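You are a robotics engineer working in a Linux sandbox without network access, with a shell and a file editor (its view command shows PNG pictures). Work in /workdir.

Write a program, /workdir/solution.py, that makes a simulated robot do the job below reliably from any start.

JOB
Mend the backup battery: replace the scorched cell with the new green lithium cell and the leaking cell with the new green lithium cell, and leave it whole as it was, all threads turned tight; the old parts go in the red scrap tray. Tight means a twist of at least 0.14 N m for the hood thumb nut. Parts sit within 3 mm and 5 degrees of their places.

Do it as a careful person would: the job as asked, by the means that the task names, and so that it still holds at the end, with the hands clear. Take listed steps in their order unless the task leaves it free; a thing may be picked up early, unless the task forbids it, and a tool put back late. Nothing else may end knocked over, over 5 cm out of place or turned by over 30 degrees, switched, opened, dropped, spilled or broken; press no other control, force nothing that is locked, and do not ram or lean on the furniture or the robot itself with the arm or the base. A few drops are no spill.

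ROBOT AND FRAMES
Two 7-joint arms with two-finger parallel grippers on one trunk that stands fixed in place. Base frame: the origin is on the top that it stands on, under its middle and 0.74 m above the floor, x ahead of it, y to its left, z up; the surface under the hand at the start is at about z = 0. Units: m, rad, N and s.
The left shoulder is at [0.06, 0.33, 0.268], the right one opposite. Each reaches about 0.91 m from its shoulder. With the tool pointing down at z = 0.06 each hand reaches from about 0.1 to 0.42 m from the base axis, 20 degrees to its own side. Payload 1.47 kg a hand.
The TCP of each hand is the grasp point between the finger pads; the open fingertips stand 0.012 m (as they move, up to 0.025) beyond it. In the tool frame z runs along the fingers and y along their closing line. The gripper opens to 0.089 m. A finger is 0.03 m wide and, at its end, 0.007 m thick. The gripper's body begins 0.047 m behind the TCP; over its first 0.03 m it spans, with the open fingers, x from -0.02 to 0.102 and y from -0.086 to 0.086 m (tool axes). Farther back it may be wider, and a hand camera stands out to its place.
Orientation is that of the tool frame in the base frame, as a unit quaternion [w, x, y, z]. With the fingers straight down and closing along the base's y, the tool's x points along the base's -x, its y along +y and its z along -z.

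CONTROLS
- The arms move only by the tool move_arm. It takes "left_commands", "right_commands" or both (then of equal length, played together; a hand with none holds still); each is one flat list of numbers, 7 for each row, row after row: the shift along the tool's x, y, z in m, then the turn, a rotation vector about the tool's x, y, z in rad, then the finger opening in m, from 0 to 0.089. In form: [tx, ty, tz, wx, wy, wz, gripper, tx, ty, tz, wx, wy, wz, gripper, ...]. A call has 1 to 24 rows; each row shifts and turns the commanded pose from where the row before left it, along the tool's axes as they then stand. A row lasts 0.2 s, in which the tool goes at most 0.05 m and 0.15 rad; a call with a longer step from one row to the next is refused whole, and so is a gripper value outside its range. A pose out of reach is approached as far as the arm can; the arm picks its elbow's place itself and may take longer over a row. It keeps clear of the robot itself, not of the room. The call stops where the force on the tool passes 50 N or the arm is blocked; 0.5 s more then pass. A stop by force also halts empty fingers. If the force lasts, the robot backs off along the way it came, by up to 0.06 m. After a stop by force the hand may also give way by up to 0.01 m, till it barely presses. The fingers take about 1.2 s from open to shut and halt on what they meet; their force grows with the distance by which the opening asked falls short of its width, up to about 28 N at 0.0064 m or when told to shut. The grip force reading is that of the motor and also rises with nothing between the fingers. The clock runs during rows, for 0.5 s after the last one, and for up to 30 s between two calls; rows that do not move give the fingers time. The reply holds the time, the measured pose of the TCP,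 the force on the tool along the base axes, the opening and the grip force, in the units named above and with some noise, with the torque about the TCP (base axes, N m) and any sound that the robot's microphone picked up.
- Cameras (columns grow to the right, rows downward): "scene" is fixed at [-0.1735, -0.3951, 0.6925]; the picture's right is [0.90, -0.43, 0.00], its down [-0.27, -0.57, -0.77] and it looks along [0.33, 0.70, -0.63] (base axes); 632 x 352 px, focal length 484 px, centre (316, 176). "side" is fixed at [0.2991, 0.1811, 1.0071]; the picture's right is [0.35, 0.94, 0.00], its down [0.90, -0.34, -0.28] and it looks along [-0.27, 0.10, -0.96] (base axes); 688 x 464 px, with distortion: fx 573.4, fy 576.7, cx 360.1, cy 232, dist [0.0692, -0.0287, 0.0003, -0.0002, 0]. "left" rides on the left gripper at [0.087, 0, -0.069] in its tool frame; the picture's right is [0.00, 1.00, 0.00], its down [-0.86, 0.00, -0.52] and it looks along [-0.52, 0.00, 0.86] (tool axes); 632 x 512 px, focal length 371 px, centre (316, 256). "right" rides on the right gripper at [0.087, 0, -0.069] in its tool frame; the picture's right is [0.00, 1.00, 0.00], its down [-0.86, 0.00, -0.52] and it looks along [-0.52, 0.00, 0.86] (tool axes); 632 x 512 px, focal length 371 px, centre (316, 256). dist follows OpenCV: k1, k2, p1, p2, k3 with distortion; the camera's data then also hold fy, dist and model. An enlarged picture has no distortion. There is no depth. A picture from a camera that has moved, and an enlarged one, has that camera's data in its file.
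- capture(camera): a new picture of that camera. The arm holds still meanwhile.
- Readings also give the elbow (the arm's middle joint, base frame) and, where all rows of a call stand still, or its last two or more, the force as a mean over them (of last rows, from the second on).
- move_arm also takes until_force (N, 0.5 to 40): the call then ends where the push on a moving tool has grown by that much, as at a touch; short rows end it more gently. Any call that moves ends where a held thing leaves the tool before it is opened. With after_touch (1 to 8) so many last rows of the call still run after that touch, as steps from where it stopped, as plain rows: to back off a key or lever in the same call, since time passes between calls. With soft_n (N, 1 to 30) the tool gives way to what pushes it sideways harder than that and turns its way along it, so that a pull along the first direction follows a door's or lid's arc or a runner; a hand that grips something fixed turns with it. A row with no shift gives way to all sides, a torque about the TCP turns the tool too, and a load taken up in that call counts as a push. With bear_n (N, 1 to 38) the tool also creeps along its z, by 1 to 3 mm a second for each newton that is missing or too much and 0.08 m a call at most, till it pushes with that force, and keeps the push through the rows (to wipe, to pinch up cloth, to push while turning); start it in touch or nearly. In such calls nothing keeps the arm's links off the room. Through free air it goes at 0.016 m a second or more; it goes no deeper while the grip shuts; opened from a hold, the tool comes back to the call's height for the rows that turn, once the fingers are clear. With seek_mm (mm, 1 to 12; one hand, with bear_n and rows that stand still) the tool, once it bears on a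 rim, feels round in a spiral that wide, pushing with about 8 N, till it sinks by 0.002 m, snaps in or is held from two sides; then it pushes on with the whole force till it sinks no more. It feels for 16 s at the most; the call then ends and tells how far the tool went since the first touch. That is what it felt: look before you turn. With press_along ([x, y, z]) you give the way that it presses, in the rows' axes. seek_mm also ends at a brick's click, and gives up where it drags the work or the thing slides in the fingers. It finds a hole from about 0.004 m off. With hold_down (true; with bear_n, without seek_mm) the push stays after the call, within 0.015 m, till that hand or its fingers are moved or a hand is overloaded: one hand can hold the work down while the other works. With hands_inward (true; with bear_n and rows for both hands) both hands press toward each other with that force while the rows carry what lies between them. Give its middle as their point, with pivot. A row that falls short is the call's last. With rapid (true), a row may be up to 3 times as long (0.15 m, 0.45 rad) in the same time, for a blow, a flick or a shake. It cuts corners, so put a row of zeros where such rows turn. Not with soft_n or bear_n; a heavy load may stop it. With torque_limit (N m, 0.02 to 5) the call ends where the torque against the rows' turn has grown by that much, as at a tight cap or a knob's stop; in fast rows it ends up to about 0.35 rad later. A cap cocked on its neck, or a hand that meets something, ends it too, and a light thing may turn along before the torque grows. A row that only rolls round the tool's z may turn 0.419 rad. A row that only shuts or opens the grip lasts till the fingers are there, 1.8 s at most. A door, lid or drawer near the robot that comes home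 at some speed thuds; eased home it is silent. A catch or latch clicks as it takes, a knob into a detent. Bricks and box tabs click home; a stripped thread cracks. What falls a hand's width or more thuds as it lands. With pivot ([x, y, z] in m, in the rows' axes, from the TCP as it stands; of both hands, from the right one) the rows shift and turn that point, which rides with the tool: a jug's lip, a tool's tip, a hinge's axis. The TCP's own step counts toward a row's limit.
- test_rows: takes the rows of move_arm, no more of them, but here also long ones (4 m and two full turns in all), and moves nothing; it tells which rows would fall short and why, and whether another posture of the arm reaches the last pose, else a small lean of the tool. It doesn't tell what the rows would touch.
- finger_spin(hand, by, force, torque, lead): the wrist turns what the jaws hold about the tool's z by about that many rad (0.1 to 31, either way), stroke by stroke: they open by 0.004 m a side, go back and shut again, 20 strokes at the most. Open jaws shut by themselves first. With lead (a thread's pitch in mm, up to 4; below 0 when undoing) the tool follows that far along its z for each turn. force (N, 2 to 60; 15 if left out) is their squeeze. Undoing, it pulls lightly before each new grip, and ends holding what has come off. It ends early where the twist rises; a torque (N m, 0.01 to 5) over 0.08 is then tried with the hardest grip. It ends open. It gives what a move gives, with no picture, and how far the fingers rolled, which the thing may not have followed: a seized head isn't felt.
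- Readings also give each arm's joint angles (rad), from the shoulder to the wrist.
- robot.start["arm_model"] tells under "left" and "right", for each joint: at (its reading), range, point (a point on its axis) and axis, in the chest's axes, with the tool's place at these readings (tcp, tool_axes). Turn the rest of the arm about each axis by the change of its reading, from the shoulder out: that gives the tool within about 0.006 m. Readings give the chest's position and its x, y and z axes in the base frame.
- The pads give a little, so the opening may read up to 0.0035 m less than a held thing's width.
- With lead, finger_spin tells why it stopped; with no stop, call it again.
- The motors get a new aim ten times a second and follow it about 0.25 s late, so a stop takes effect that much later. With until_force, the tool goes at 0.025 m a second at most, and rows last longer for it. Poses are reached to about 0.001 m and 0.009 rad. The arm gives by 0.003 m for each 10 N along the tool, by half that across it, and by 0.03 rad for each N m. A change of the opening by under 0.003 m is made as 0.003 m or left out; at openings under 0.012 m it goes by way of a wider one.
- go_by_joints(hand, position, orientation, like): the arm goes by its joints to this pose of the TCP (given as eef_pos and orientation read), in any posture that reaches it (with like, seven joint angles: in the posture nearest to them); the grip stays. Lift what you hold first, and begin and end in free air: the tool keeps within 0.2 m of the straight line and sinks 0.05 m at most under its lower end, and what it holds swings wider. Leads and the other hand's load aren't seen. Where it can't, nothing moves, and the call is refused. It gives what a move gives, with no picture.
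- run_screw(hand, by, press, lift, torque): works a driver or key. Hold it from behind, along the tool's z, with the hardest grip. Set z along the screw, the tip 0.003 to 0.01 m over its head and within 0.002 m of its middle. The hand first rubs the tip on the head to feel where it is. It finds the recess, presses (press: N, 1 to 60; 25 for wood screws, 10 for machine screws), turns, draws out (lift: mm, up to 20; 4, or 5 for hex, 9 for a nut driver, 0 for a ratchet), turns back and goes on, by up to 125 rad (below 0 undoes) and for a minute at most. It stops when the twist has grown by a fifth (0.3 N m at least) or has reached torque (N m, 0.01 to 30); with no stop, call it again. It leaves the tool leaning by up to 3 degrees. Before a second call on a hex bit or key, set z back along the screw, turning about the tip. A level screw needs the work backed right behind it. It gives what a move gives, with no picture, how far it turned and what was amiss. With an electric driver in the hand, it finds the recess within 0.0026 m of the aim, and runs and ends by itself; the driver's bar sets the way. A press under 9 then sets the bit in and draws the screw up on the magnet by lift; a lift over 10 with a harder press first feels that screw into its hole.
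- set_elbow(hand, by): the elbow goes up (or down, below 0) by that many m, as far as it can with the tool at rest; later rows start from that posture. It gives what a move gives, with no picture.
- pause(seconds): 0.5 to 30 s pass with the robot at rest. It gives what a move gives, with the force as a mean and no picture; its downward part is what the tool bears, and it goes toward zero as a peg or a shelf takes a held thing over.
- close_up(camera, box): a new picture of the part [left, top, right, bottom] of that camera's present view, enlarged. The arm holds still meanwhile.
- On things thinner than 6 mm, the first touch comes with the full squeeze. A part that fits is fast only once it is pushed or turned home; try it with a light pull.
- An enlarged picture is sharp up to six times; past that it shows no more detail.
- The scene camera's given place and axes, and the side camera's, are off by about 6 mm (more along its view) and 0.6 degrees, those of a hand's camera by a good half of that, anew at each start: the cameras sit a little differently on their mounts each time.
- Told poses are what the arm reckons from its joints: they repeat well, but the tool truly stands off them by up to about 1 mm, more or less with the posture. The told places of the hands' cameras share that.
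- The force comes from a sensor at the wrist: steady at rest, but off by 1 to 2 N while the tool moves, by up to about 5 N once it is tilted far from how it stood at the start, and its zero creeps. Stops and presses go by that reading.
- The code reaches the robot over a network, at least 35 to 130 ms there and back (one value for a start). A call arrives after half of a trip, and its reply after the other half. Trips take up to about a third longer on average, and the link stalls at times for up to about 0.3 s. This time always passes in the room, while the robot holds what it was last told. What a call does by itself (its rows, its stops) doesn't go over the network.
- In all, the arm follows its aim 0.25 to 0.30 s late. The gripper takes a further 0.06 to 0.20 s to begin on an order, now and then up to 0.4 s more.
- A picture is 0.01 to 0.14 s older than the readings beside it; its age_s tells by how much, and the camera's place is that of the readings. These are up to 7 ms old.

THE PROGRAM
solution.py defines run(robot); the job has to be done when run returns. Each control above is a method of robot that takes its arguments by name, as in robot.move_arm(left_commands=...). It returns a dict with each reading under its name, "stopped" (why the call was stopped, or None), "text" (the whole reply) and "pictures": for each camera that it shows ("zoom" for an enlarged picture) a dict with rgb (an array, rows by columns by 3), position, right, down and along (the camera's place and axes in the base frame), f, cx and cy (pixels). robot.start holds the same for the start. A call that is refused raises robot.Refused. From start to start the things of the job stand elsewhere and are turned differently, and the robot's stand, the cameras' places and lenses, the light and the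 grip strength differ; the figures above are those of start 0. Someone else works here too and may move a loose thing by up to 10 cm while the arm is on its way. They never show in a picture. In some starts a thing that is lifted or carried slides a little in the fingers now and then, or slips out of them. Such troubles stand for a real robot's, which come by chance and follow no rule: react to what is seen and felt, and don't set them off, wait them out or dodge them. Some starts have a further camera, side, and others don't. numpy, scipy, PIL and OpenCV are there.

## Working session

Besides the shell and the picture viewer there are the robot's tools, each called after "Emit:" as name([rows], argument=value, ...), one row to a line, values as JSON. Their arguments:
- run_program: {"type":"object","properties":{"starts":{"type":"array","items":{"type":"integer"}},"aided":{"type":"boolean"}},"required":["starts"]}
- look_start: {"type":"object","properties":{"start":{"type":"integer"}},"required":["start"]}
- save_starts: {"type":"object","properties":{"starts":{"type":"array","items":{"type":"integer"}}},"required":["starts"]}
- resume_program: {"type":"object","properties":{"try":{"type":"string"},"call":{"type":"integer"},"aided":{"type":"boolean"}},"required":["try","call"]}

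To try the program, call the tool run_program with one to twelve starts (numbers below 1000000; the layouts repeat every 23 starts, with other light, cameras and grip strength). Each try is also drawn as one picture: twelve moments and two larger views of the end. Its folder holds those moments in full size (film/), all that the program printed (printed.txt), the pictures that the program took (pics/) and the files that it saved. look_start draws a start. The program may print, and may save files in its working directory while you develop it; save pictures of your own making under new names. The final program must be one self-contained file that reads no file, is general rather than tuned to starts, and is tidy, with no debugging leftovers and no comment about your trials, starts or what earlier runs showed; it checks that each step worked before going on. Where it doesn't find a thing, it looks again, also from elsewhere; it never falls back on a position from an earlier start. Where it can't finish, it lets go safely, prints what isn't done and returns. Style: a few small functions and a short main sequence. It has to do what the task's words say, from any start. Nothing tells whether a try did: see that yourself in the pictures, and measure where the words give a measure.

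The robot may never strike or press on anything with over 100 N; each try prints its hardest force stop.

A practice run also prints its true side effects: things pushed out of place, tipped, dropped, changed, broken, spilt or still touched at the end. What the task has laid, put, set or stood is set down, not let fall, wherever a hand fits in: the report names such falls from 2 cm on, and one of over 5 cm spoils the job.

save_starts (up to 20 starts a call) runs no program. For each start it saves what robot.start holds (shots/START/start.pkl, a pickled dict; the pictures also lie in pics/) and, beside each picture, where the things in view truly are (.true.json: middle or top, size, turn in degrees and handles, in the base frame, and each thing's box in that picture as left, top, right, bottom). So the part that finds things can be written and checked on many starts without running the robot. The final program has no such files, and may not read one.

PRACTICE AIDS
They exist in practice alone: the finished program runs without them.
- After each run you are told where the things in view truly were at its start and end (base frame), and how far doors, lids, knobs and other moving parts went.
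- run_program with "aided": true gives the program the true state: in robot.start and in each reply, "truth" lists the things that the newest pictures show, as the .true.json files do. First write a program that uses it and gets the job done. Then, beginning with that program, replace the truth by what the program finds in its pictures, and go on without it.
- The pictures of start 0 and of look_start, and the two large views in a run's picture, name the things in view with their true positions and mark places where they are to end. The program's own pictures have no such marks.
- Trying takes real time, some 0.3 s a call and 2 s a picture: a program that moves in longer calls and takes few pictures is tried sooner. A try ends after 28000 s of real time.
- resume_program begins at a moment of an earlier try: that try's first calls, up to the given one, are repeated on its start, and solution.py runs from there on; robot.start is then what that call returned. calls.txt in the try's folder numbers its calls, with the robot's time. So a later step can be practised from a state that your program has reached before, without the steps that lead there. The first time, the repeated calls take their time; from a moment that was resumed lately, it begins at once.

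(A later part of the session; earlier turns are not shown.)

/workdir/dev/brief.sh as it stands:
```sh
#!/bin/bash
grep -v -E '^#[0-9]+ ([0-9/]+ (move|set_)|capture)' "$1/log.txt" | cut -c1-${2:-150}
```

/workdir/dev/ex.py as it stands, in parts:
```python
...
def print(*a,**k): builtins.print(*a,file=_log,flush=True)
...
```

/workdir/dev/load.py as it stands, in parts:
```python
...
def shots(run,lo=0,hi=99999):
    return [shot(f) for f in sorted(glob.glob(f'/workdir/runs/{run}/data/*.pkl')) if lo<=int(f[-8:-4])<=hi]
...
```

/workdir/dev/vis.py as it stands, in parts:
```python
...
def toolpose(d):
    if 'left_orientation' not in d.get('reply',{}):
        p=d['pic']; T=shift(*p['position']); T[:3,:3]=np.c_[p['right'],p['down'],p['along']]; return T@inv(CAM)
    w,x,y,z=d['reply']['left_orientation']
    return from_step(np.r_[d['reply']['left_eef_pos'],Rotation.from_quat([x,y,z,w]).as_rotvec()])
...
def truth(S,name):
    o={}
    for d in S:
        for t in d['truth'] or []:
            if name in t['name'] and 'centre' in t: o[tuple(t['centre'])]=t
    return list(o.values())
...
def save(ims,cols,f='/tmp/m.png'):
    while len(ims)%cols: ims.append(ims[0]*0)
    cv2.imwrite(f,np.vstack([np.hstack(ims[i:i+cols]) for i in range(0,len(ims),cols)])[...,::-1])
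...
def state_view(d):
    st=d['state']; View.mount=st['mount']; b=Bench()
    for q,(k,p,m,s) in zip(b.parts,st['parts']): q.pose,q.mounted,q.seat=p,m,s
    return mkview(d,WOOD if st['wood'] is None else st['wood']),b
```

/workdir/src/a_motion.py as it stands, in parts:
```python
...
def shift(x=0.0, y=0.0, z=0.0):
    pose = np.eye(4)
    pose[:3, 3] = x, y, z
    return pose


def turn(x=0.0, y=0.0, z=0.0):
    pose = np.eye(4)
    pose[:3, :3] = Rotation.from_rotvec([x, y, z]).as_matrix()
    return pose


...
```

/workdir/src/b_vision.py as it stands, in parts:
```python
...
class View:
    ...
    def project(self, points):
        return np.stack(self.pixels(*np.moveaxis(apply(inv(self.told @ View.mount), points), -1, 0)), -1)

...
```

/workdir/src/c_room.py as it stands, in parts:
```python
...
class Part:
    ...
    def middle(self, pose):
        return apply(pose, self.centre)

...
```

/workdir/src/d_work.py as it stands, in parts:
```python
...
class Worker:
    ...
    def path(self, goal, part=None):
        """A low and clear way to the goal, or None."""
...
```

Emit:
run_program(starts=[26,35,36,109,49,110], aided=true)

```text
start 26: the program ran to its end; ended at 906 s after 591 calls; force stops 0; side effects: none; picture: runs/038_start26/film.png
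truly, at the start (base frame, m): backup battery base middle [0.317, 0.258, 0.054], turned -94.0 degrees; green lithium cell middle [0.321, 0.303, 0.043], turned -94.0 degrees; green lithium cell middle [0.186, 0.469, 0.039], turned -100.0 degrees; green lithium cell middle [0.316, 0.243, 0.043], turned -94.0 degrees; green lithium cell middle [0.234, 0.374, 0.033], turned -132.0 degrees; red contact board middle [0.317, 0.258, 0.083], turned -94.0 degrees; grey battery hood middle [0.317, 0.258, 0.082], turned -94.0 degrees; hood thumb nut middle [0.323, 0.332, 0.1], turned -94.0 degrees; hood thumb nut middle [0.312, 0.184, 0.1], turned -94.0 degrees; scorched cell middle [0.319, 0.273, 0.043], turned -94.0 degrees; leaking cell middle [0.314, 0.213, 0.043], turned -94.0 degrees; red scrap tray top [0.247, 0.013, 0.004], turned 128.0 degrees; blue cloth middle [0.43, 0.525, 0.022], its own corners [[0.35, 0.564, 0.009], [0.375, 0.535, 0.001], [0.477, 0.426, 0.001], [0.423, 0.607, 0.006]], 21% lying open; battery leaflet middle [0.48, 0.21, 0.133], turned -89.0 degrees; red scrap tray middle [0.247, 0.013, 0.014], turned -52.0 degrees; new cell holder middle [0.181, 0.445, 0.01], turned -100.0 degrees
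truly, at the end (base frame, m): backup battery base middle [0.318, 0.259, 0.054], turned -94.0 degrees; green lithium cell middle [0.321, 0.304, 0.043], turned -94.0 degrees; green lithium cell middle [0.186, 0.469, 0.039], turned -100.0 degrees; green lithium cell middle [0.317, 0.244, 0.043], turned -94.0 degrees; green lithium cell middle [0.234, 0.374, 0.033], turned -132.0 degrees; red contact board middle [0.104, 0.099, 0.008], turned -94.0 degrees; grey battery hood middle [0.285, 0.496, 0.012], turned 109.0 degrees; hood thumb nut middle [0.117, 0.593, 0.007], turned 23.0 degrees; hood thumb nut middle [0.213, 0.135, 0.007], turned 60.0 degrees; scorched cell middle [0.319, 0.274, 0.043], turned -94.0 degrees; leaking cell middle [0.315, 0.214, 0.043], turned -94.0 degrees; red scrap tray top [0.247, 0.013, 0.004], turned 128.0 degrees; red scrap tray middle [0.247, 0.013, 0.014], turned -52.0 degrees; purple gel jar middle [0.048, -0.098, 0.023], turned -11.0 degrees; six pole terminal middle [0.188, 0.302, 0.011], turned -92.0 degrees; relay box middle [0.228, -0.198, 0.013], turned -90.0 degrees
take off nut: the nut has left the fingers

start 35: the program ran to its end; ended at 656 s after 427 calls; force stops 0; side effects: none; picture: runs/038_start35/film.png
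truly, at the start (base frame, m): backup battery base middle [0.272, 0.179, 0.054], turned -110.0 degrees; green lithium cell middle [0.287, 0.221, 0.043], turned -110.0 degrees; green lithium cell middle [0.158, 0.46, 0.039], turned 12.0 degrees; green lithium cell middle [0.266, 0.165, 0.043], turned -110.0 degrees; green lithium cell middle [0.237, 0.467, 0.033], turned -37.0 degrees; red contact board middle [0.272, 0.179, 0.083], turned -110.0 degrees; grey battery hood middle [0.272, 0.179, 0.082], turned -110.0 degrees; hood thumb nut middle [0.297, 0.248, 0.1], turned -110.0 degrees; hood thumb nut middle [0.246, 0.11, 0.1], turned -110.0 degrees; scorched cell middle [0.277, 0.193, 0.043], turned -110.0 degrees; leaking cell middle [0.256, 0.137, 0.043], turned -110.0 degrees; red scrap tray top [0.224, -0.002, 0.004], turned 82.0 degrees; battery leaflet middle [0.51, 0.18, 0.133], turned -90.0 degrees; teal t-shirt middle [0.479, -0.183, 0.035], its own corners (two of the hem, then the upper outer ends) [[0.56, -0.188, 0.002], [0.484, -0.206, 0.001], [0.463, -0.085, 0.001], [0.54, -0.256, 0.003]], the middle of its top edge [0.387, -0.131, 0.002], 17% lying open; blue cloth middle [0.431, 0.525, 0.022], its own corners [[0.35, 0.564, 0.009], [0.375, 0.534, 0.001], [0.477, 0.426, 0.001], [0.423, 0.607, 0.006]], 21% lying open; red scrap tray middle [0.224, -0.002, 0.014], turned -98.0 degrees
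truly, at the end (base frame, m): backup battery base middle [0.271, 0.179, 0.054], turned -110.0 degrees; green lithium cell middle [0.287, 0.221, 0.043], turned -110.0 degrees; green lithium cell middle [0.158, 0.46, 0.039], turned 12.0 degrees; green lithium cell middle [0.266, 0.165, 0.043], turned -110.0 degrees; green lithium cell middle [0.237, 0.467, 0.033], turned -37.0 degrees; red contact board middle [0.308, 0.4, 0.008], turned 2.0 degrees; grey battery hood middle [0.128, 0.136, 0.012], turned -110.0 degrees; hood thumb nut middle [0.308, 0.339, 0.007], turned 117.0 degrees; hood thumb nut middle [0.332, 0.077, 0.007], turned 113.0 degrees; scorched cell middle [0.276, 0.193, 0.043], turned -110.0 degrees; leaking cell middle [0.256, 0.137, 0.043], turned -110.0 degrees; red scrap tray top [0.224, -0.002, 0.004], turned 82.0 degrees; new cell holder middle [0.175, 0.425, 0.01], turned -102.0 degrees; six pole terminal middle [0.188, 0.302, 0.011], turned -92.0 degrees; blue cloth middle [0.431, 0.525, 0.022], its own corners [[0.35, 0.564, 0.009], [0.375, 0.534, 0.001], [0.477, 0.426, 0.001], [0.423, 0.607, 0.006]], 21% lying open; battery leaflet middle [0.51, 0.18, 0.133], turned -90.0 degrees
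take off nut: the nut has left the fingers

start 36: the program ran to its end; ended at 942 s after 611 calls; force stops 0; side effects: none; picture: runs/038_start36/film.png
truly, at the start (base frame, m): backup battery base middle [0.272, 0.181, 0.054], turned -53.0 degrees; green lithium cell middle [0.245, 0.217, 0.043], turned -53.0 degrees; green lithium cell middle [0.224, 0.42, 0.033], turned 68.0 degrees; green lithium cell middle [0.281, 0.169, 0.043], turned -53.0 degrees; green lithium cell middle [0.145, 0.495, 0.033], turned 104.0 degrees; red contact board middle [0.272, 0.181, 0.083], turned -53.0 degrees; grey battery hood middle [0.272, 0.181, 0.082], turned -53.0 degrees; hood thumb nut middle [0.227, 0.24, 0.1], turned -53.0 degrees; hood thumb nut middle [0.316, 0.121, 0.1], turned -53.0 degrees; scorched cell middle [0.263, 0.193, 0.043], turned -53.0 degrees; leaking cell middle [0.299, 0.145, 0.043], turned -53.0 degrees; red scrap tray top [0.189, -0.031, 0.004], turned 68.0 degrees; blue cloth middle [0.43, 0.525, 0.022], its own corners [[0.35, 0.565, 0.009], [0.375, 0.535, 0.001], [0.477, 0.426, 0.001], [0.423, 0.607, 0.006]], 21% lying open; battery leaflet middle [0.491, 0.188, 0.133], turned -92.0 degrees; new cell holder middle [0.156, 0.394, 0.01], turned -100.0 degrees; six pole terminal middle [0.188, 0.302, 0.011], turned -92.0 degrees
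truly, at the end (base frame, m): backup battery base middle [0.271, 0.181, 0.054], turned -53.0 degrees; green lithium cell middle [0.244, 0.217, 0.043], turned -53.0 degrees; green lithium cell middle [0.224, 0.42, 0.033], turned 68.0 degrees; green lithium cell middle [0.28, 0.169, 0.043], turned -53.0 degrees; green lithium cell middle [0.145, 0.495, 0.033], turned 104.0 degrees; red contact board middle [0.271, 0.181, 0.083], turned -53.0 degrees; grey battery hood middle [0.219, 0.14, 0.012], turned -52.0 degrees; hood thumb nut middle [0.296, 0.292, 0.007], turned -162.0 degrees; hood thumb nut middle [0.296, 0.04, 0.007], turned 158.0 degrees; scorched cell middle [0.262, 0.193, 0.043], turned -53.0 degrees; leaking cell middle [0.299, 0.146, 0.043], turned -53.0 degrees; red scrap tray top [0.189, -0.031, 0.004], turned 68.0 degrees; folded teal t-shirt middle [0.293, -0.411, 0.031], turned -89.0 degrees; relay box middle [0.228, -0.198, 0.013], turned -90.0 degrees; red scrap tray middle [0.189, -0.031, 0.014], turned -112.0 degrees; folded teal t-shirt middle [0.301, -0.406, 0.01], turned -91.0 degrees
take off hood: the hood has left the fingers
take off hood: the hood is out of reach
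take off hood: the hood is out of reach
take off hood: the hood is out of reach
take off hood: the hood is out of reach
take off hood: the hood is out of reach
take off hood: the hood is out of reach
take off hood: the hood is out of reach
Not done: 'take off hood' and the steps after it.

start 109: the program ran to its end; ended at 326 s after 200 calls; force stops 0; side effects: none; picture: runs/038_start109/film.png
truly, at the start (base frame, m): backup battery base middle [0.288, 0.159, 0.054], turned -91.0 degrees; green lithium cell middle [0.289, 0.204, 0.043], turned -91.0 degrees; green lithium cell middle [0.192, 0.228, 0.009], turned 118.0 degrees; green lithium cell middle [0.288, 0.144, 0.043], turned -91.0 degrees; green lithium cell middle [0.241, 0.288, 0.009], turned 16.0 degrees; red contact board middle [0.288, 0.159, 0.083], turned -91.0 degrees; grey battery hood middle [0.288, 0.159, 0.082], turned -91.0 degrees; hood thumb nut middle [0.289, 0.233, 0.1], turned -91.0 degrees; hood thumb nut middle [0.287, 0.085, 0.1], turned -91.0 degrees; scorched cell middle [0.288, 0.174, 0.043], turned -91.0 degrees; leaking cell middle [0.287, 0.114, 0.043], turned -91.0 degrees; red scrap tray top [0.135, -0.041, 0.004], turned -176.0 degrees; battery leaflet middle [0.438, 0.059, 0.133], turned -90.0 degrees; blue cloth middle [0.43, 0.425, 0.022], its own corners [[0.35, 0.465, 0.009], [0.375, 0.435, 0.001], [0.477, 0.326, 0.001], [0.423, 0.507, 0.006]], 21% lying open; teal t-shirt middle [0.479, -0.283, 0.035], its own corners (two of the hem, then the upper outer ends) [[0.56, -0.287, 0.002], [0.484, -0.306, 0.001], [0.463, -0.184, 0.001], [0.54, -0.356, 0.003]], the middle of its top edge [0.387, -0.23, 0.002], 17% lying open; new cell holder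 middle [0.209, 0.365, 0.01], turned -74.0 degrees
truly, at the end (base frame, m): backup battery base middle [0.288, 0.159, 0.054], turned -91.0 degrees; green lithium cell middle [0.289, 0.204, 0.043], turned -91.0 degrees; green lithium cell middle [0.26, 0.003, 0.033], turned 112.0 degrees; green lithium cell middle [0.288, 0.144, 0.043], turned -91.0 degrees; green lithium cell middle [-0.028, 0.147, 0.033], turned -47.0 degrees; red contact board middle [0.288, 0.159, 0.083], turned -91.0 degrees; grey battery hood middle [0.288, 0.159, 0.082], turned -91.0 degrees; hood thumb nut middle [0.289, 0.233, 0.1], turned -91.0 degrees; hood thumb nut middle [0.287, 0.085, 0.1], turned -91.0 degrees; scorched cell middle [0.288, 0.174, 0.043], turned -91.0 degrees; leaking cell middle [0.287, 0.114, 0.043], turned -91.0 degrees; red scrap tray top [0.135, -0.041, 0.004], turned -176.0 degrees; six pole terminal middle [0.192, 0.194, 0.011], turned -95.0 degrees; red scrap tray middle [0.135, -0.041, 0.014], turned 4.0 degrees; new cell holder middle [0.209, 0.365, 0.01], turned -74.0 degrees; folded teal t-shirt middle [0.293, -0.511, 0.031], turned -89.0 degrees

start 49: the program ran to its end; ended at 814 s after 547 calls; force stops 4, the hardest at 69 N; side effects: pb terminal six tipped; pb terminal six was pushed out of place; picture: runs/038_start49/film.png
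truly, at the start (base frame, m): backup battery base middle [0.317, 0.258, 0.054], turned -94.0 degrees; green lithium cell middle [0.321, 0.303, 0.043], turned -94.0 degrees; green lithium cell middle [0.186, 0.469, 0.039], turned -100.0 degrees; green lithium cell middle [0.316, 0.243, 0.043], turned -94.0 degrees; green lithium cell middle [0.234, 0.374, 0.033], turned -132.0 degrees; red contact board middle [0.317, 0.258, 0.083], turned -94.0 degrees; grey battery hood middle [0.317, 0.258, 0.082], turned -94.0 degrees; hood thumb nut middle [0.323, 0.332, 0.1], turned -94.0 degrees; hood thumb nut middle [0.312, 0.184, 0.1], turned -94.0 degrees; scorched cell middle [0.319, 0.273, 0.043], turned -94.0 degrees; leaking cell middle [0.314, 0.213, 0.043], turned -94.0 degrees; red scrap tray top [0.247, 0.013, 0.004], turned 128.0 degrees; battery leaflet middle [0.48, 0.21, 0.133], turned -89.0 degrees; blue cloth middle [0.43, 0.525, 0.022], its own corners [[0.35, 0.564, 0.009], [0.375, 0.535, 0.001], [0.477, 0.426, 0.001], [0.423, 0.607, 0.006]], 21% lying open; red scrap tray middle [0.247, 0.013, 0.014], turned -52.0 degrees; teal t-shirt middle [0.479, -0.183, 0.035], its own corners (two of the hem, then the upper outer ends) [[0.56, -0.187, 0.002], [0.484, -0.206, 0.001], [0.463, -0.084, 0.001], [0.54, -0.256, 0.003]], the middle of its top edge [0.387, -0.13, 0.002], 17% lying open
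truly, at the end (base frame, m): backup battery base middle [0.319, 0.259, 0.054], turned -93.0 degrees; green lithium cell middle [0.321, 0.304, 0.043], turned -93.0 degrees; green lithium cell middle [0.186, 0.469, 0.039], turned -100.0 degrees; green lithium cell middle [0.318, 0.245, 0.043], turned -93.0 degrees; green lithium cell middle [0.25, 0.4, 0.009], turned 148.0 degrees; red contact board middle [0.319, 0.259, 0.083], turned -93.0 degrees; grey battery hood middle [0.113, 0.314, 0.012], turned -84.0 degrees; hood thumb nut middle [0.296, 0.424, 0.007], turned 76.0 degrees; hood thumb nut middle [0.212, 0.135, 0.007], turned 60.0 degrees; scorched cell middle [0.32, 0.274, 0.043], turned -93.0 degrees; leaking cell middle [0.316, 0.215, 0.043], turned -93.0 degrees; red scrap tray top [0.247, 0.013, 0.004], turned 128.0 degrees; red scrap tray middle [0.247, 0.013, 0.014], turned -52.0 degrees; relay box middle [0.228, -0.198, 0.013], turned -90.0 degrees; teal t-shirt middle [0.479, -0.183, 0.035], its own corners (two of the hem, then the upper outer ends) [[0.56, -0.187, 0.002], [0.484, -0.206, 0.001], [0.463, -0.084, 0.001], [0.54, -0.256, 0.003]], the middle of its top edge [0.387, -0.13, 0.002], 17% lying open; purple gel jar middle [0.048, -0.098, 0.023], turned -11.0 degrees
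survey: the battery is not where it should be
take off hood: the arm stopped: stopped in row 10 (left hand): the force on the tool changed by as much as was asked
take off hood: the arm stopped: stopped in row 9 (left hand): the force on the tool passed its limit at 69 N (the readings are from after the stop) (hand on the other arm)
take off hood: the arm stopped: stopped in row 9 (right hand): the force on the tool passed its limit at 59 N (the readings are from after the stop) (hand on the other arm)
take off hood: the arm stopped: stopped in row 9 (right hand): the force on the tool passed its limit at 65 N (the readings are from after the stop) (hand on the other arm)
take off hood: the arm stopped: stopped in row 3 (left hand): the force on the tool changed by as much as was asked (hand on the other arm)
take off hood: the arm stopped: stopped in row 9 (right hand): the force on the tool passed its limit at 65 N (the readings are from after the stop) (hand on the other arm)
take off hood: the arm stopped: stopped in row 4 (left hand): the force on the tool changed by as much as was asked (hand on the other arm)
take off hood: the arm stopped: stopped in row 2 (left hand): the force on the tool changed by as much as was asked (hand on the other arm)
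Not done: 'take off hood' and the steps after it.

start 110: the program ran to its end; ended at 951 s after 548 calls; force stops 0; side effects: none; picture: runs/038_start110/film.png
truly, at the start (base frame, m): backup battery base middle [0.111, 0.163, 0.054], turned -114.0 degrees; green lithium cell middle [0.111, 0.462, 0.009], turned 85.0 degrees; green lithium cell middle [0.236, 0.473, 0.033], turned 112.0 degrees; grey battery hood middle [0.111, 0.163, 0.082], turned -114.0 degrees; hood thumb nut middle [0.141, 0.231, 0.1], turned -114.0 degrees; hood thumb nut middle [0.081, 0.095, 0.1], turned -114.0 degrees; red scrap tray top [0.203, -0.029, 0.004], turned 87.0 degrees; battery leaflet middle [0.464, 0.165, 0.133], turned -94.0 degrees; teal t-shirt middle [0.479, -0.183, 0.035], its own corners (two of the hem, then the upper outer ends) [[0.56, -0.187, 0.002], [0.484, -0.206, 0.001], [0.463, -0.084, 0.001], [0.54, -0.256, 0.003]], the middle of its top edge [0.387, -0.13, 0.002], 17% lying open; red scrap tray middle [0.203, -0.029, 0.014], turned -93.0 degrees; blue cloth middle [0.43, 0.525, 0.022], its own corners [[0.35, 0.565, 0.009], [0.375, 0.535, 0.001], [0.477, 0.426, 0.001], [0.423, 0.607, 0.006]], 21% lying open; new cell holder middle [0.183, 0.42, 0.01], turned -95.0 degrees; six pole terminal middle [0.188, 0.302, 0.011], turned -92.0 degrees; relay box middle [0.228, -0.198, 0.013], turned -90.0 degrees
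truly, at the end (base frame, m): backup battery base middle [0.111, 0.163, 0.054], turned -114.0 degrees; green lithium cell middle [0.403, 0.501, 0.011], turned 76.0 degrees; green lithium cell middle [0.236, 0.473, 0.033], turned 112.0 degrees; grey battery hood middle [0.111, 0.163, 0.082], turned -114.0 degrees; hood thumb nut middle [0.141, 0.231, 0.1], turned -114.0 degrees; hood thumb nut middle [0.081, 0.095, 0.1], turned -114.0 degrees; red scrap tray top [0.203, -0.029, 0.004], turned 87.0 degrees; relay box middle [0.228, -0.16, 0.013], turned -90.0 degrees; folded teal t-shirt middle [0.293, -0.411, 0.031], turned -89.0 degrees; folded teal t-shirt middle [0.301, -0.406, 0.01], turned -91.0 degrees; red scrap tray middle [0.203, -0.029, 0.014], turned -93.0 degrees; purple gel jar middle [0.048, -0.098, 0.023], turned -11.0 degrees; teal t-shirt middle [0.479, -0.183, 0.035], its own corners (two of the hem, then the upper outer ends) [[0.56, -0.187, 0.002], [0.484, -0.206, 0.001], [0.463, -0.084, 0.001], [0.54, -0.256, 0.003]], the middle of its top edge [0.387, -0.13, 0.002], 17% lying open
stand up spares: the new cell has left the fingers
stand up spares: the new cell is not where it should be
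stand up spares: the new cell is not where it should be
stand up spares: the new cell is not where it should be
stand up spares: the new cell is not where it should be
stand up spares: the new cell is not where it should be
stand up spares: the new cell is not where it should be
stand up spares: the new cell is not where it should be
Not done: 'stand up spares' and the steps after it.
```

```bash
cd /workdir && dev/brief.sh runs/038_start110 200 | head -70
```

```text
cwd /workdir/runs/038_start110
cwd /workdir/runs/038_start110
===== survey 0 @1
find battery 0.350 (113 167 -3 up1.0: 0.35) (113 167 -3 up1.0: 0.35) (118 163 0 up1.0: 0.27) (113 167 -3 up1.0: 0.35) (104 170 -3 up1.0: 0.21) (84 279 -3 up1.0: 0.11) (96 178 -3 up1.0: 0.23) (109 300 
confirm battery 0.407 [-1.79 0.25 -1.40] [0.1113 0.1676 -0.0044] 65.411
   (1 tests failed; last: left hand would fall short: row 4, 5 (row 4: the arm would meet the robot's body; short by 0.033 m and 0.105 rad; no clear posture reaches the last pose from he)
calibrated 15 [2.95 1.16 -2.37 -3.20 3.48 0.23] [0.50 1.15 1.96] 0.148
confirm battery 0.500 [0.10 -4.37 2.00] [0.1114 0.1632 -0.0024] 66.622
confirm battery 0.541 [-0.54 -0.25 2.00] [0.1109 0.1629 -0.0004] 65.952
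find tray 0.735 (203 -29 27 up1.0: 0.73) (211 -29 27 up1.0: 0.59) (203 -29 27 up1.0: 0.73) (203 -31 26 up1.0: 0.70) (188 -28 27 up1.0: 0.50) (227 -30 27 up1.0: 0.44) (205 -26 29 up1.0: 0.65) (204 -29 
confirm tray 0.798 [0.0000 0.0000 0.0000] [0.2033 -0.0286 0.0270] -93.249
find holder 0.689 (184 419 18 up1.0: 0.69) (185 414 23 up1.0: 0.56) (184 427 17 up1.0: 0.49) (163 400 17 up1.0: 0.23) (186 419 20 up1.0: 0.65) (167 441 17 up1.0: 0.26) (184 419 18 up1.0: 0.69) (186 44
confirm holder 0.705 [0.0000 0.0000 0.0000] [0.1839 0.4188 0.0180] -95.336
find new cell 0.499 (236 473 65 up1.0: 0.50) (145 458 8 up0.0: 0.42) (79 464 9 up0.0: 0.49) (187 -180 8 up0.0: 0.26) (289 -182 9 up0.0: 0.20) (202 -180 8 up0.0: 0.23) (274 -187 7 up0.0: 0.22) (289 -18
confirm new cell 0.499 [0.0000 0.0000 0.0000] [0.2363 0.4729 0.0648] 176.796
find new cell 0.492 (79 464 9 up0.0: 0.49) (289 -182 9 up0.0: 0.19) (187 -180 8 up0.0: 0.26) (289 -183 8 up0.0: 0.19) (145 458 8 up0.0: 0.42) (275 -178 9 up0.0: 0.23) (88 463 9 up0.0: 0.37) (274 -189 
polarity 0.270 0.226
confirm new cell 0.492 [0.0000 0.0000 0.0000] [0.0793 0.4644 0.0087] 174.998
rss 232 cpu 98
===== stand up spares 0 @49
   (4 tests failed; last: left hand would fall short: row 4, 5, 6 (row 4: the arm would meet the robot's body; short by 0.0 m and 0.192 rad; no clear posture reaches the last pose from h)
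polarity 0.717 0.210
confirm new cell 0.709 [-0.3941 -0.1774 0.0219] [0.0789 0.4642 0.0088] 175.207
   arrived [0.13 0.25 0.63 3.42 1.53 -2.25]
   between 0.681
   grip new cell 0.668 0.668 [-0.69 0.33 1.14]
   grip new cell 0.676 0.677 [-0.80 -0.51 2.20]
   arrived [-0.30 -0.20 -0.51 -0.33 -1.85 0.41]
   lower True -0.096
confirm new cell 0.700 [-0.4869 -0.3198 -0.4949] [0.2520 0.5821 0.0087] 175.948
polarity 0.607 0.232
confirm new cell 0.705 [1.52 -1.10 -2.00] [0.2535 0.5810 0.0067] 175.440
   arrived [1.42 0.97 -1.47 1.77 -1.51 2.46]
   between 0.702
   grip new cell 0.604 0.606 [0.93 -0.82 -0.27]
TROUBLE the new cell has left the fingers 
===== stand up spares 1 @113
confirm battery 0.553 [0.0766 0.1020 0.3875] [0.1110 0.1630 -0.0000] 65.961
confirm tray 0.814 [0.1253 -0.0030 -0.1904] [0.2035 -0.0286 0.0268] -93.243
confirm holder 0.721 [0.0491 0.0986 0.4656] [0.1839 0.4189 0.0184] -95.103
confirm new cell 0.474 [-0.1054 -0.1765 0.3513] [0.2362 0.4728 0.0651] 176.796
find new cell 0.291 (290 -182 14 up0.0: 0.22) (275 -181 8 up0.0: 0.00) (188 -180 8 up0.0: 0.00) (276 -194 9 up0.0: 0.00) (203 -180 8 up0.0: 0.00) (188 284 12 up0.0: 0.19) (207 297 6 up0.0: 0.14) (247 
   tumbled? 0.422 [-1.00 -0.01 0.00] -0.969
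   tumbled? 0.424 [-1.00 -0.02 -0.03] -2.021
polarity 0.250 0.141
confirm new cell 0.422 [-0.07 1.25 -2.41] [0.1869 -0.1804 0.0082] -179.606
   tumbled? 0.261 [-1.00 -0.02 0.00] 3.365
   tumbled? 0.263 [-1.00 -0.02 0.00] 3.221
polarity 0.128 0.107
confirm new cell 0.261 [-1.04 5.79 4.33] [0.1859 -0.1746 0.0126] -178.782
TROUBLE the new cell is not where it should be 
===== stand up spares 2 @169
confirm battery 0.536 [-0.0595 -0.0159 -0.0043] [0.1109 0.1630 -0.0000] 65.873
confirm tray 0.803 [-0.2585 0.1952 -0.2289] [0.2032 -0.0284 0.0266] -93.397
confirm holder 0.718 [0.0661 0.0803 -0.5541] [0.1840 0.4189 0.0179] -94.881
confirm new cell 0.480 [0.1829 0.2310 -0.4896] [0.2364 0.4730 0.0646] 176.796
   tumbled? 0.413 [-1.00 -0.00 0.00] -1.466
   tumbled? 0.417 [-1.00 -0.02 -0.05] -2.671
polarity 0.240 0.122
confirm new cell 0.404 [0.1984 0.0274 -0.4970] [0.1871 -0.1804 0.0077] -179.770
find new cell 0.299 (289 -183 8 up0.0: 0.24) (187 -180 8 up0.0: 0.30) (275 -187 7 up0.0: 0.29) (188 -173 21 up0.0: 0.21) (273 -181 8 up0.0: 0.29) (190 -179 8 up0.0: 0.28) (222 -179 8 up0.0: 0.19) (276
   tumbled? 0.413 [-1.00 0.00 0.00] -1.443
   tumbled? 0.415 [-1.00 -0.03 -0.05] -2.561
polarity 0.241 0.122
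confirm new cell 0.405 [0.0000 0.0000 0.0000] [0.1870 -0.1803 0.0078] 179.988
   tumbled? 0.264 [-1.00 -0.01 0.00] 3.146
   tumbled? 0.273 [-1.00 -0.01 -0.02] 2.054
polarity 0.104 0.100
confirm new cell 0.264 [5.10 5.98 4.59] [0.1921 -0.1743 0.0123] -179.319
TROUBLE the new cell is not where it should be 
```

View /workdir/runs/038_start110/film.png

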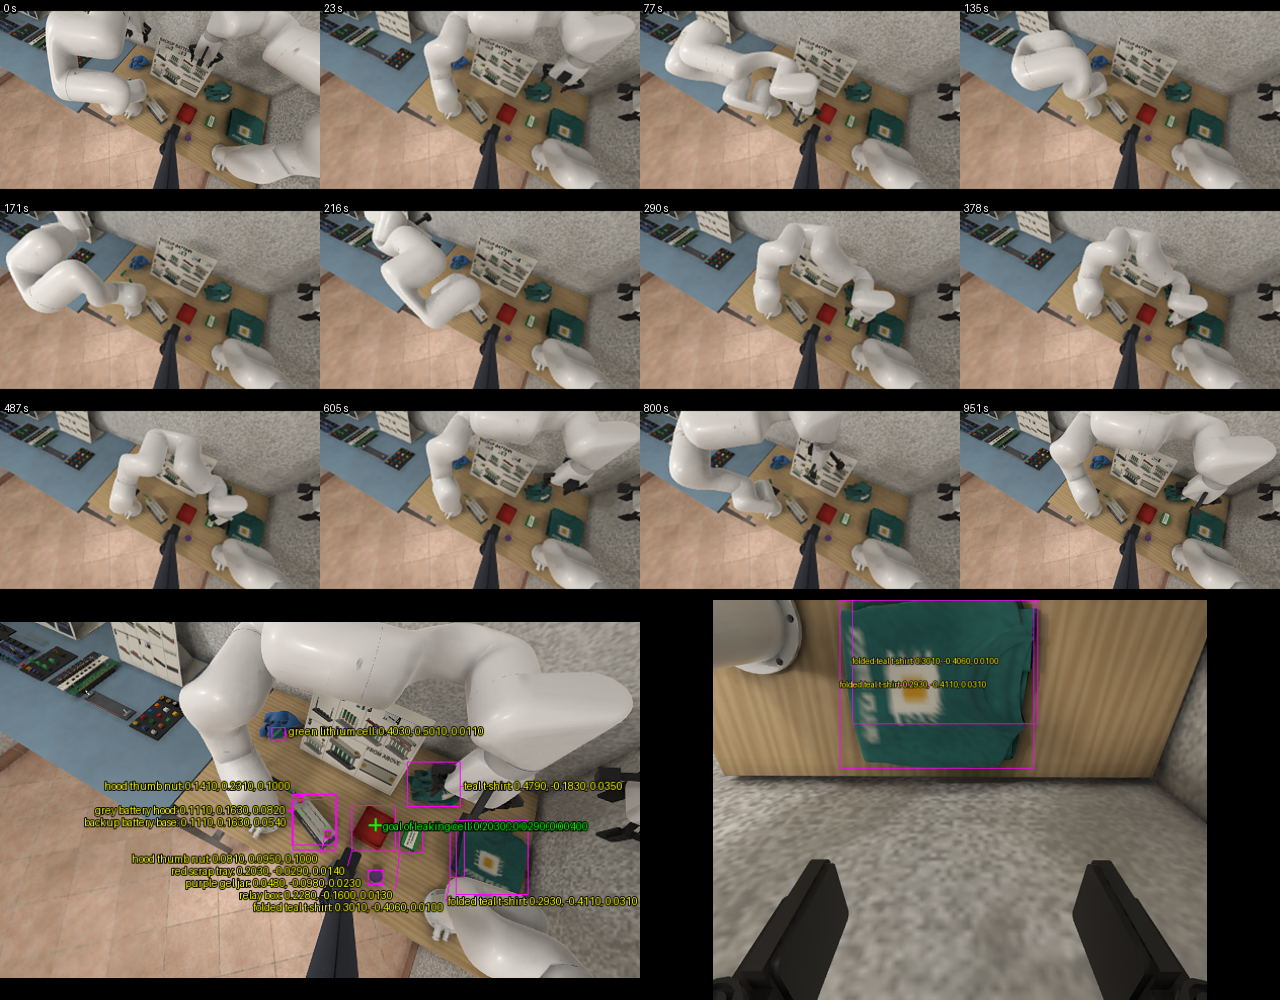

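```bash
cd /workdir && sed -n '/^#9[0-9] /,/^#113 /p' runs/038_start110/log.txt | cut -c1-190 | tail -32; cat dev/vis.py dev/load.py; cat /tmp/t1.py
```

```text
#91 165/443 move l 1  p [0.2825, 0.5799, 0.0708] F [0.5, 0.3, 0.1] Tz 0.02 w 0.0348 J [-0.8, 0.1, 0.2, 2.4, -0.4, 1.1, 2.7] 
#93 171/445 move l 24  p [0.297, 0.7598, 0.3394] F [-0.3, 0.1, 0.1] Tz 0.0 w 0.0348 J [-0.4, -0.6, -0.7, 2.5, -0.5, 0.3, 0.1] 
#94 173/446 move l 10  p [0.2665, 0.5908, 0.3122] F [-0.1, 0.3, -0.5] Tz -0.02 w 0.0348 J [-0.1, -1.5, -1.0, 2.7, -0.4, 0.9, -0.8] 
#95 175/447 set_ l 0 {'by': 0.3} p [0.2661, 0.5911, 0.3124] F [0.0, 0.0, -0.4] Tz 0.01 w 0.0348 J [-1.2, -0.7, -0.2, 2.7, 0.9, 1.2, -1.8] 
#96 capture
#98 177/449 move l 4  p [0.2665, 0.5906, 0.3726] F [-0.1, 0.1, -0.2] Tz -0.01 w 0.0348 J [-1.2, -0.7, -0.2, 2.5, 0.9, 1.3, -1.7] 
#99 capture
polarity 0.607 0.232
confirm new cell 0.705 [1.52 -1.10 -2.00] [0.2535 0.5810 0.0067] 175.440
#101 179/453 move l 1  p [0.2665, 0.5907, 0.3724] F [-0.2, 0.3, -0.3] Tz -0.04 w 0.0348 J [-1.2, -0.7, -0.2, 2.5, 0.9, 1.3, -1.7] 
#103 181/454 move l 2  p [0.2673, 0.5803, 0.372] F [-0.1, 0.1, 0.2] Tz -0.01 w 0.0348 J [-1.2, -0.8, -0.2, 2.5, 0.8, 1.3, -1.7] 
#104 191/457 move l 24 {'until_force': 4} p [0.2666, 0.5797, 0.1384] F [0.0, 0.2, 0.1] Tz -0.01 w 0.0348 J [-1.1, -0.3, -0.3, 2.9, 1.2, 0.9, -2.4] 
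#105 196/459 move l 11 {'until_force': 4} p [0.2666, 0.579, 0.0306] F [0.0, 0.3, 0.0] Tz -0.02 w 0.0348 J [-1.1, 0.2, -0.3, 2.8, 1.5, 1.0, -2.9] 
#106 197/459 move l 2  p [0.2665, 0.579, 0.0308] F [-0.4, 0.3, 0.1] Tz -0.02 w 0.0348 J [-1.1, 0.2, -0.3, 2.8, 1.5, 1.0, -2.9] 
   arrived [1.42 0.97 -1.47 1.77 -1.51 2.46]
#107 capture
   between 0.702
#108 199/463 move l 1  p [0.2665, 0.5789, 0.0307] F [0.2, 0.1, 0.3] Tz -0.02 w 0.0177 J [-1.1, 0.2, -0.3, 2.8, 1.5, 1.0, -2.9] 
#109 200/463 move l 2 {'until_force': 12} p [0.2667, 0.5798, 0.0424] F [-0.1, 0.2, -0.6] Tz -0.02 w 0.0177 J [-1.1, 0.1, -0.3, 2.8, 1.5, 1.0, -2.8] 
#110 capture
   grip new cell 0.604 0.606 [0.93 -0.82 -0.27]
#113 208/478 move l 24  p [0.2664, 0.524, 0.1909] F [-0.1, 0.3, 0.3] Tz -0.02 w 0.0 J [-1.2, -0.8, -0.0, 2.9, 0.7, 1.1, -1.8] STOP stopped in row 12 (left hand): the held thing left the tool
from load import *
def note(*a): print(*[np.round(x,4 if np.max(np.abs(x))<1 else 2) if isinstance(x,(float,np.ndarray,np.floating)) else x for x in a])
exec(source(),globals())
CAM=shift(0.087,0,-0.069); CAM[:3,:3]=np.array([[0,1,0],[-0.8557,0,-0.5175],[-0.5175,0,0.8557]]).T
def toolpose(d):
    if 'left_orientation' not in d.get('reply',{}):
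        p=d['pic']; T=shift(*p['position']); T[:3,:3]=np.c_[p['right'],p['down'],p['along']]; return T@inv(CAM)
    w,x,y,z=d['reply']['left_orientation']
    return from_step(np.r_[d['reply']['left_eef_pos'],Rotation.from_quat([x,y,z,w]).as_rotvec()])
def mkview(d,wood):
    T=toolpose(d); v=View(d['pic'],wood,[apply(T,b) for b in finger_boxes(d.get('reply',{}).get('left_gripper_width',0.089))]); v.rgb=d['pic']['rgb']; return v
def truth(S,name):
    o={}
    for d in S:
        for t in d['truth'] or []:
            if name in t['name'] and 'centre' in t: o[tuple(t['centre'])]=t
    return list(o.values())
def draw(v,items,size=None,scale=3):
    im=v.rgb.copy(); im[v.layers[0]==0]//=2; im[v.layers[0]==0,2]+=60
    im=cv2.resize(im,None,fx=scale,fy=scale,interpolation=cv2.INTER_CUBIC); allp=[]
    for marks,pose in items:
        val,w=v.match(marks,pose[None]); T=inv(v.told@View.mount)@pose
        p=apply(T,marks[:,:3]); a=np.cross(p,marks[:,3:6]@T[:3,:3].T); px=np.stack(v.pixels(*(p+marks[:,9:10]*a/norm(a,axis=1,keepdims=True)).T),-1)
        for q,m,x,ww in zip(px,marks,val[0],w[0]):
            if ww>0.2:
                allp.append(q); c=((0,255,255) if x>0.4 else (255,0,255)) if m[10]<0 else ((0,0,255) if x>0.5 else (255,255,0))
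                cv2.circle(im,tuple(((q+.5)*scale*16-8).astype(int)),24,c,-1,cv2.LINE_AA,4)
    if size:
        c=(np.mean(allp,0)*scale if allp else np.array([316,256])*scale)
        im=cv2.getRectSubPix(im,size,tuple(map(float,c)))
    return im
def save(ims,cols,f='/tmp/m.png'):
    while len(ims)%cols: ims.append(ims[0]*0)
    cv2.imwrite(f,np.vstack([np.hstack(ims[i:i+cols]) for i in range(0,len(ims),cols)])[...,::-1])
def bench_of(run,i):
    s=pickle.load(open(f'/workdir/runs/{run}/data/after_{i:02d}.pk','rb')); b=Bench()
    for q,d in zip(b.parts,s['parts']): q.pose,q.mounted,q.seat=d['pose'],d['mounted'],d['seat']
    b.room=Room([]); b.room.heights=s['heights']; b.open=grow(np.uint8(s['heights']==0),3)>0; View.mount=s['mount']; return b,s
def mapim(b,k=2):
    h=b.heights(None); im=cv2.applyColorMap(np.uint8(np.sqrt((h/0.3).clip(0,1))*255),cv2.COLORMAP_TURBO)[...,::-1].copy(); im[h==0]=235
    im=cv2.resize(im[::-1,::-1],None,fx=k,fy=k,interpolation=cv2.INTER_NEAREST)
    def px(x,y): return (int((h.shape[1]-(y-Room.CORNER[1])/Room.STEP)*k),int((h.shape[0]-(x-Room.CORNER[0])/Room.STEP)*k))
    for r in (0.2,0.4): cv2.circle(im,px(*SHOULDER),int(r/Room.STEP*k),(0,0,0),1)
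    for x in np.arange(0,0.7,0.1):
        for y in np.arange(-0.4,0.7,0.1): cv2.circle(im,px(x,y),2,(0,0,0) if abs(x)+abs(y)>0.01 else (255,0,255),-1)
    return im
def state_view(d):
    st=d['state']; View.mount=st['mount']; b=Bench()
    for q,(k,p,m,s) in zip(b.parts,st['parts']): q.pose,q.mounted,q.seat=p,m,s
    return mkview(d,WOOD if st['wood'] is None else st['wood']),b
import pickle,glob,sys,numpy as np,cv2,json
def shot(f):
    d=pickle.load(open(f,'rb')); d['file']=f; d['n']=int(f[-8:-4])
    if 'png' in d['pic']: d['pic']['rgb']=cv2.imdecode(d['pic']['png'],1)
    return d
def shots(run,lo=0,hi=99999):
    return [shot(f) for f in sorted(glob.glob(f'/workdir/runs/{run}/data/*.pkl')) if lo<=int(f[-8:-4])<=hi]
def source(*names):
    return '\n'.join(open(f).read() for f in sorted(glob.glob('/workdir/src/*.py')) if not names or f.split('/')[-1][0] in names)
def pic(path):
    p=json.load(open(path+'.json')); p={k:(np.array(v) if isinstance(v,list) else v) for k,v in p.items()}
    p['rgb']=cv2.imread(path+'.png')[...,::-1].copy(); return p
import sys; sys.path.insert(0,'/workdir/dev')
from fake import *
for run,lo,hi,name in (('034_start36',469,505,'hood'),('030_start5',215,480,'nut'),('030_start17',894,935,'board'),('035_start111',1161,1200,'nut'),('034_start36',183,230,'nut')):
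    S=shots(run,lo,hi); tag=S[0]['tag']; S=[d for d in S if toolpose(d)[2,3]>0.3][:10]; vs=[state_view(x)[0] for x in S]; v,b=state_view(S[-1]); b.open=bench_of(run,0)[0].open
    if name=='hood': b.hood.pose=None
    for p in b.parts:
        if p.pose is None: p.lost=True; print('missing',p.kind)
    t=time.time(); b.take_stock(vs,[p for p in b.parts if p.pose is None]); print(len(S),time.time()-t)
    print([ (t['name'],t['centre']) for t in truth(S,name)])
```

```bash
cd /workdir/dev && cat > /tmp/t7.py <<'E'
import sys; sys.path.insert(0,'/workdir/dev')
from vis import *
S=shots('038_start110',113,168); S=[d for d in S if toolpose(d)[2,3]>0.3][:10]
vs=[state_view(x)[0] for x in S]; v,b=state_view(S[-1])
print([ (t['name'],t['centre'],t.get('turn')) for t in truth(S,'green')])
P=np.array([[0.403,0.501,0.011]])
ims=[]
for v in vs:
    p=v.project(P)[0]
    if 0<p[0]<632 and 0<p[1]<512:
        im=cv2.getRectSubPix(v.rgb,(130,130),tuple(map(float,p))); ims.append(cv2.resize(im,None,fx=3,fy=3,interpolation=cv2.INTER_CUBIC))
print(len(ims)); save(ims,3)
c=b.spares[0] if b.spares[0].pose is None else b.spares[1]
for yaw in np.arange(0,360,30):
    g=shift(0.403,0.501,0.002)@turn(z=np.radians(yaw))@c.lying
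    p,q=fit(c.marks,vs,g,(0.01,0.01,0.01,0.3,0.3,0),1000); print(yaw,round(q,2),np.round(c.middle(p),3),np.round(p[:3,2],2))
E
python3 /tmp/t7.py
```

```text
[('green lithium cell', [0.129, 0.204, 0.043], None), ('green lithium cell', [0.403, 0.501, 0.011], None), ('green lithium cell', [0.236, 0.473, 0.033], None), ('green lithium cell', [0.105, 0.149, 0.043], None)]
6
0 0.47 [0.402 0.501 0.012] [ 0.97 -0.23  0.01]
30 0.33 [0.4   0.499 0.014] [ 0.94  0.2  -0.29]
60 0.25 [0.4   0.494 0.013] [ 0.71  0.65 -0.28]
90 0.2 [0.417 0.502 0.012] [-0.17  0.94 -0.29]
120 0.28 [0.397 0.511 0.008] [-0.72  0.66 -0.2 ]
150 0.43 [0.394 0.503 0.011] [-0.96  0.28 -0.07]
180 0.39 [0.401 0.501 0.011] [-0.94  0.22 -0.28]
210 0.31 [0.399 0.507 0.004] [-0.85 -0.43  0.29]
240 0.28 [0.404 0.509 0.006] [-0.64 -0.71  0.28]
270 0.26 [ 0.409  0.51  -0.003] [-0.04 -0.96  0.29]
300 0.31 [0.403 0.502 0.011] [ 0.71 -0.64  0.29]
330 0.47 [0.402 0.501 0.012] [ 0.97 -0.23  0.01]
```

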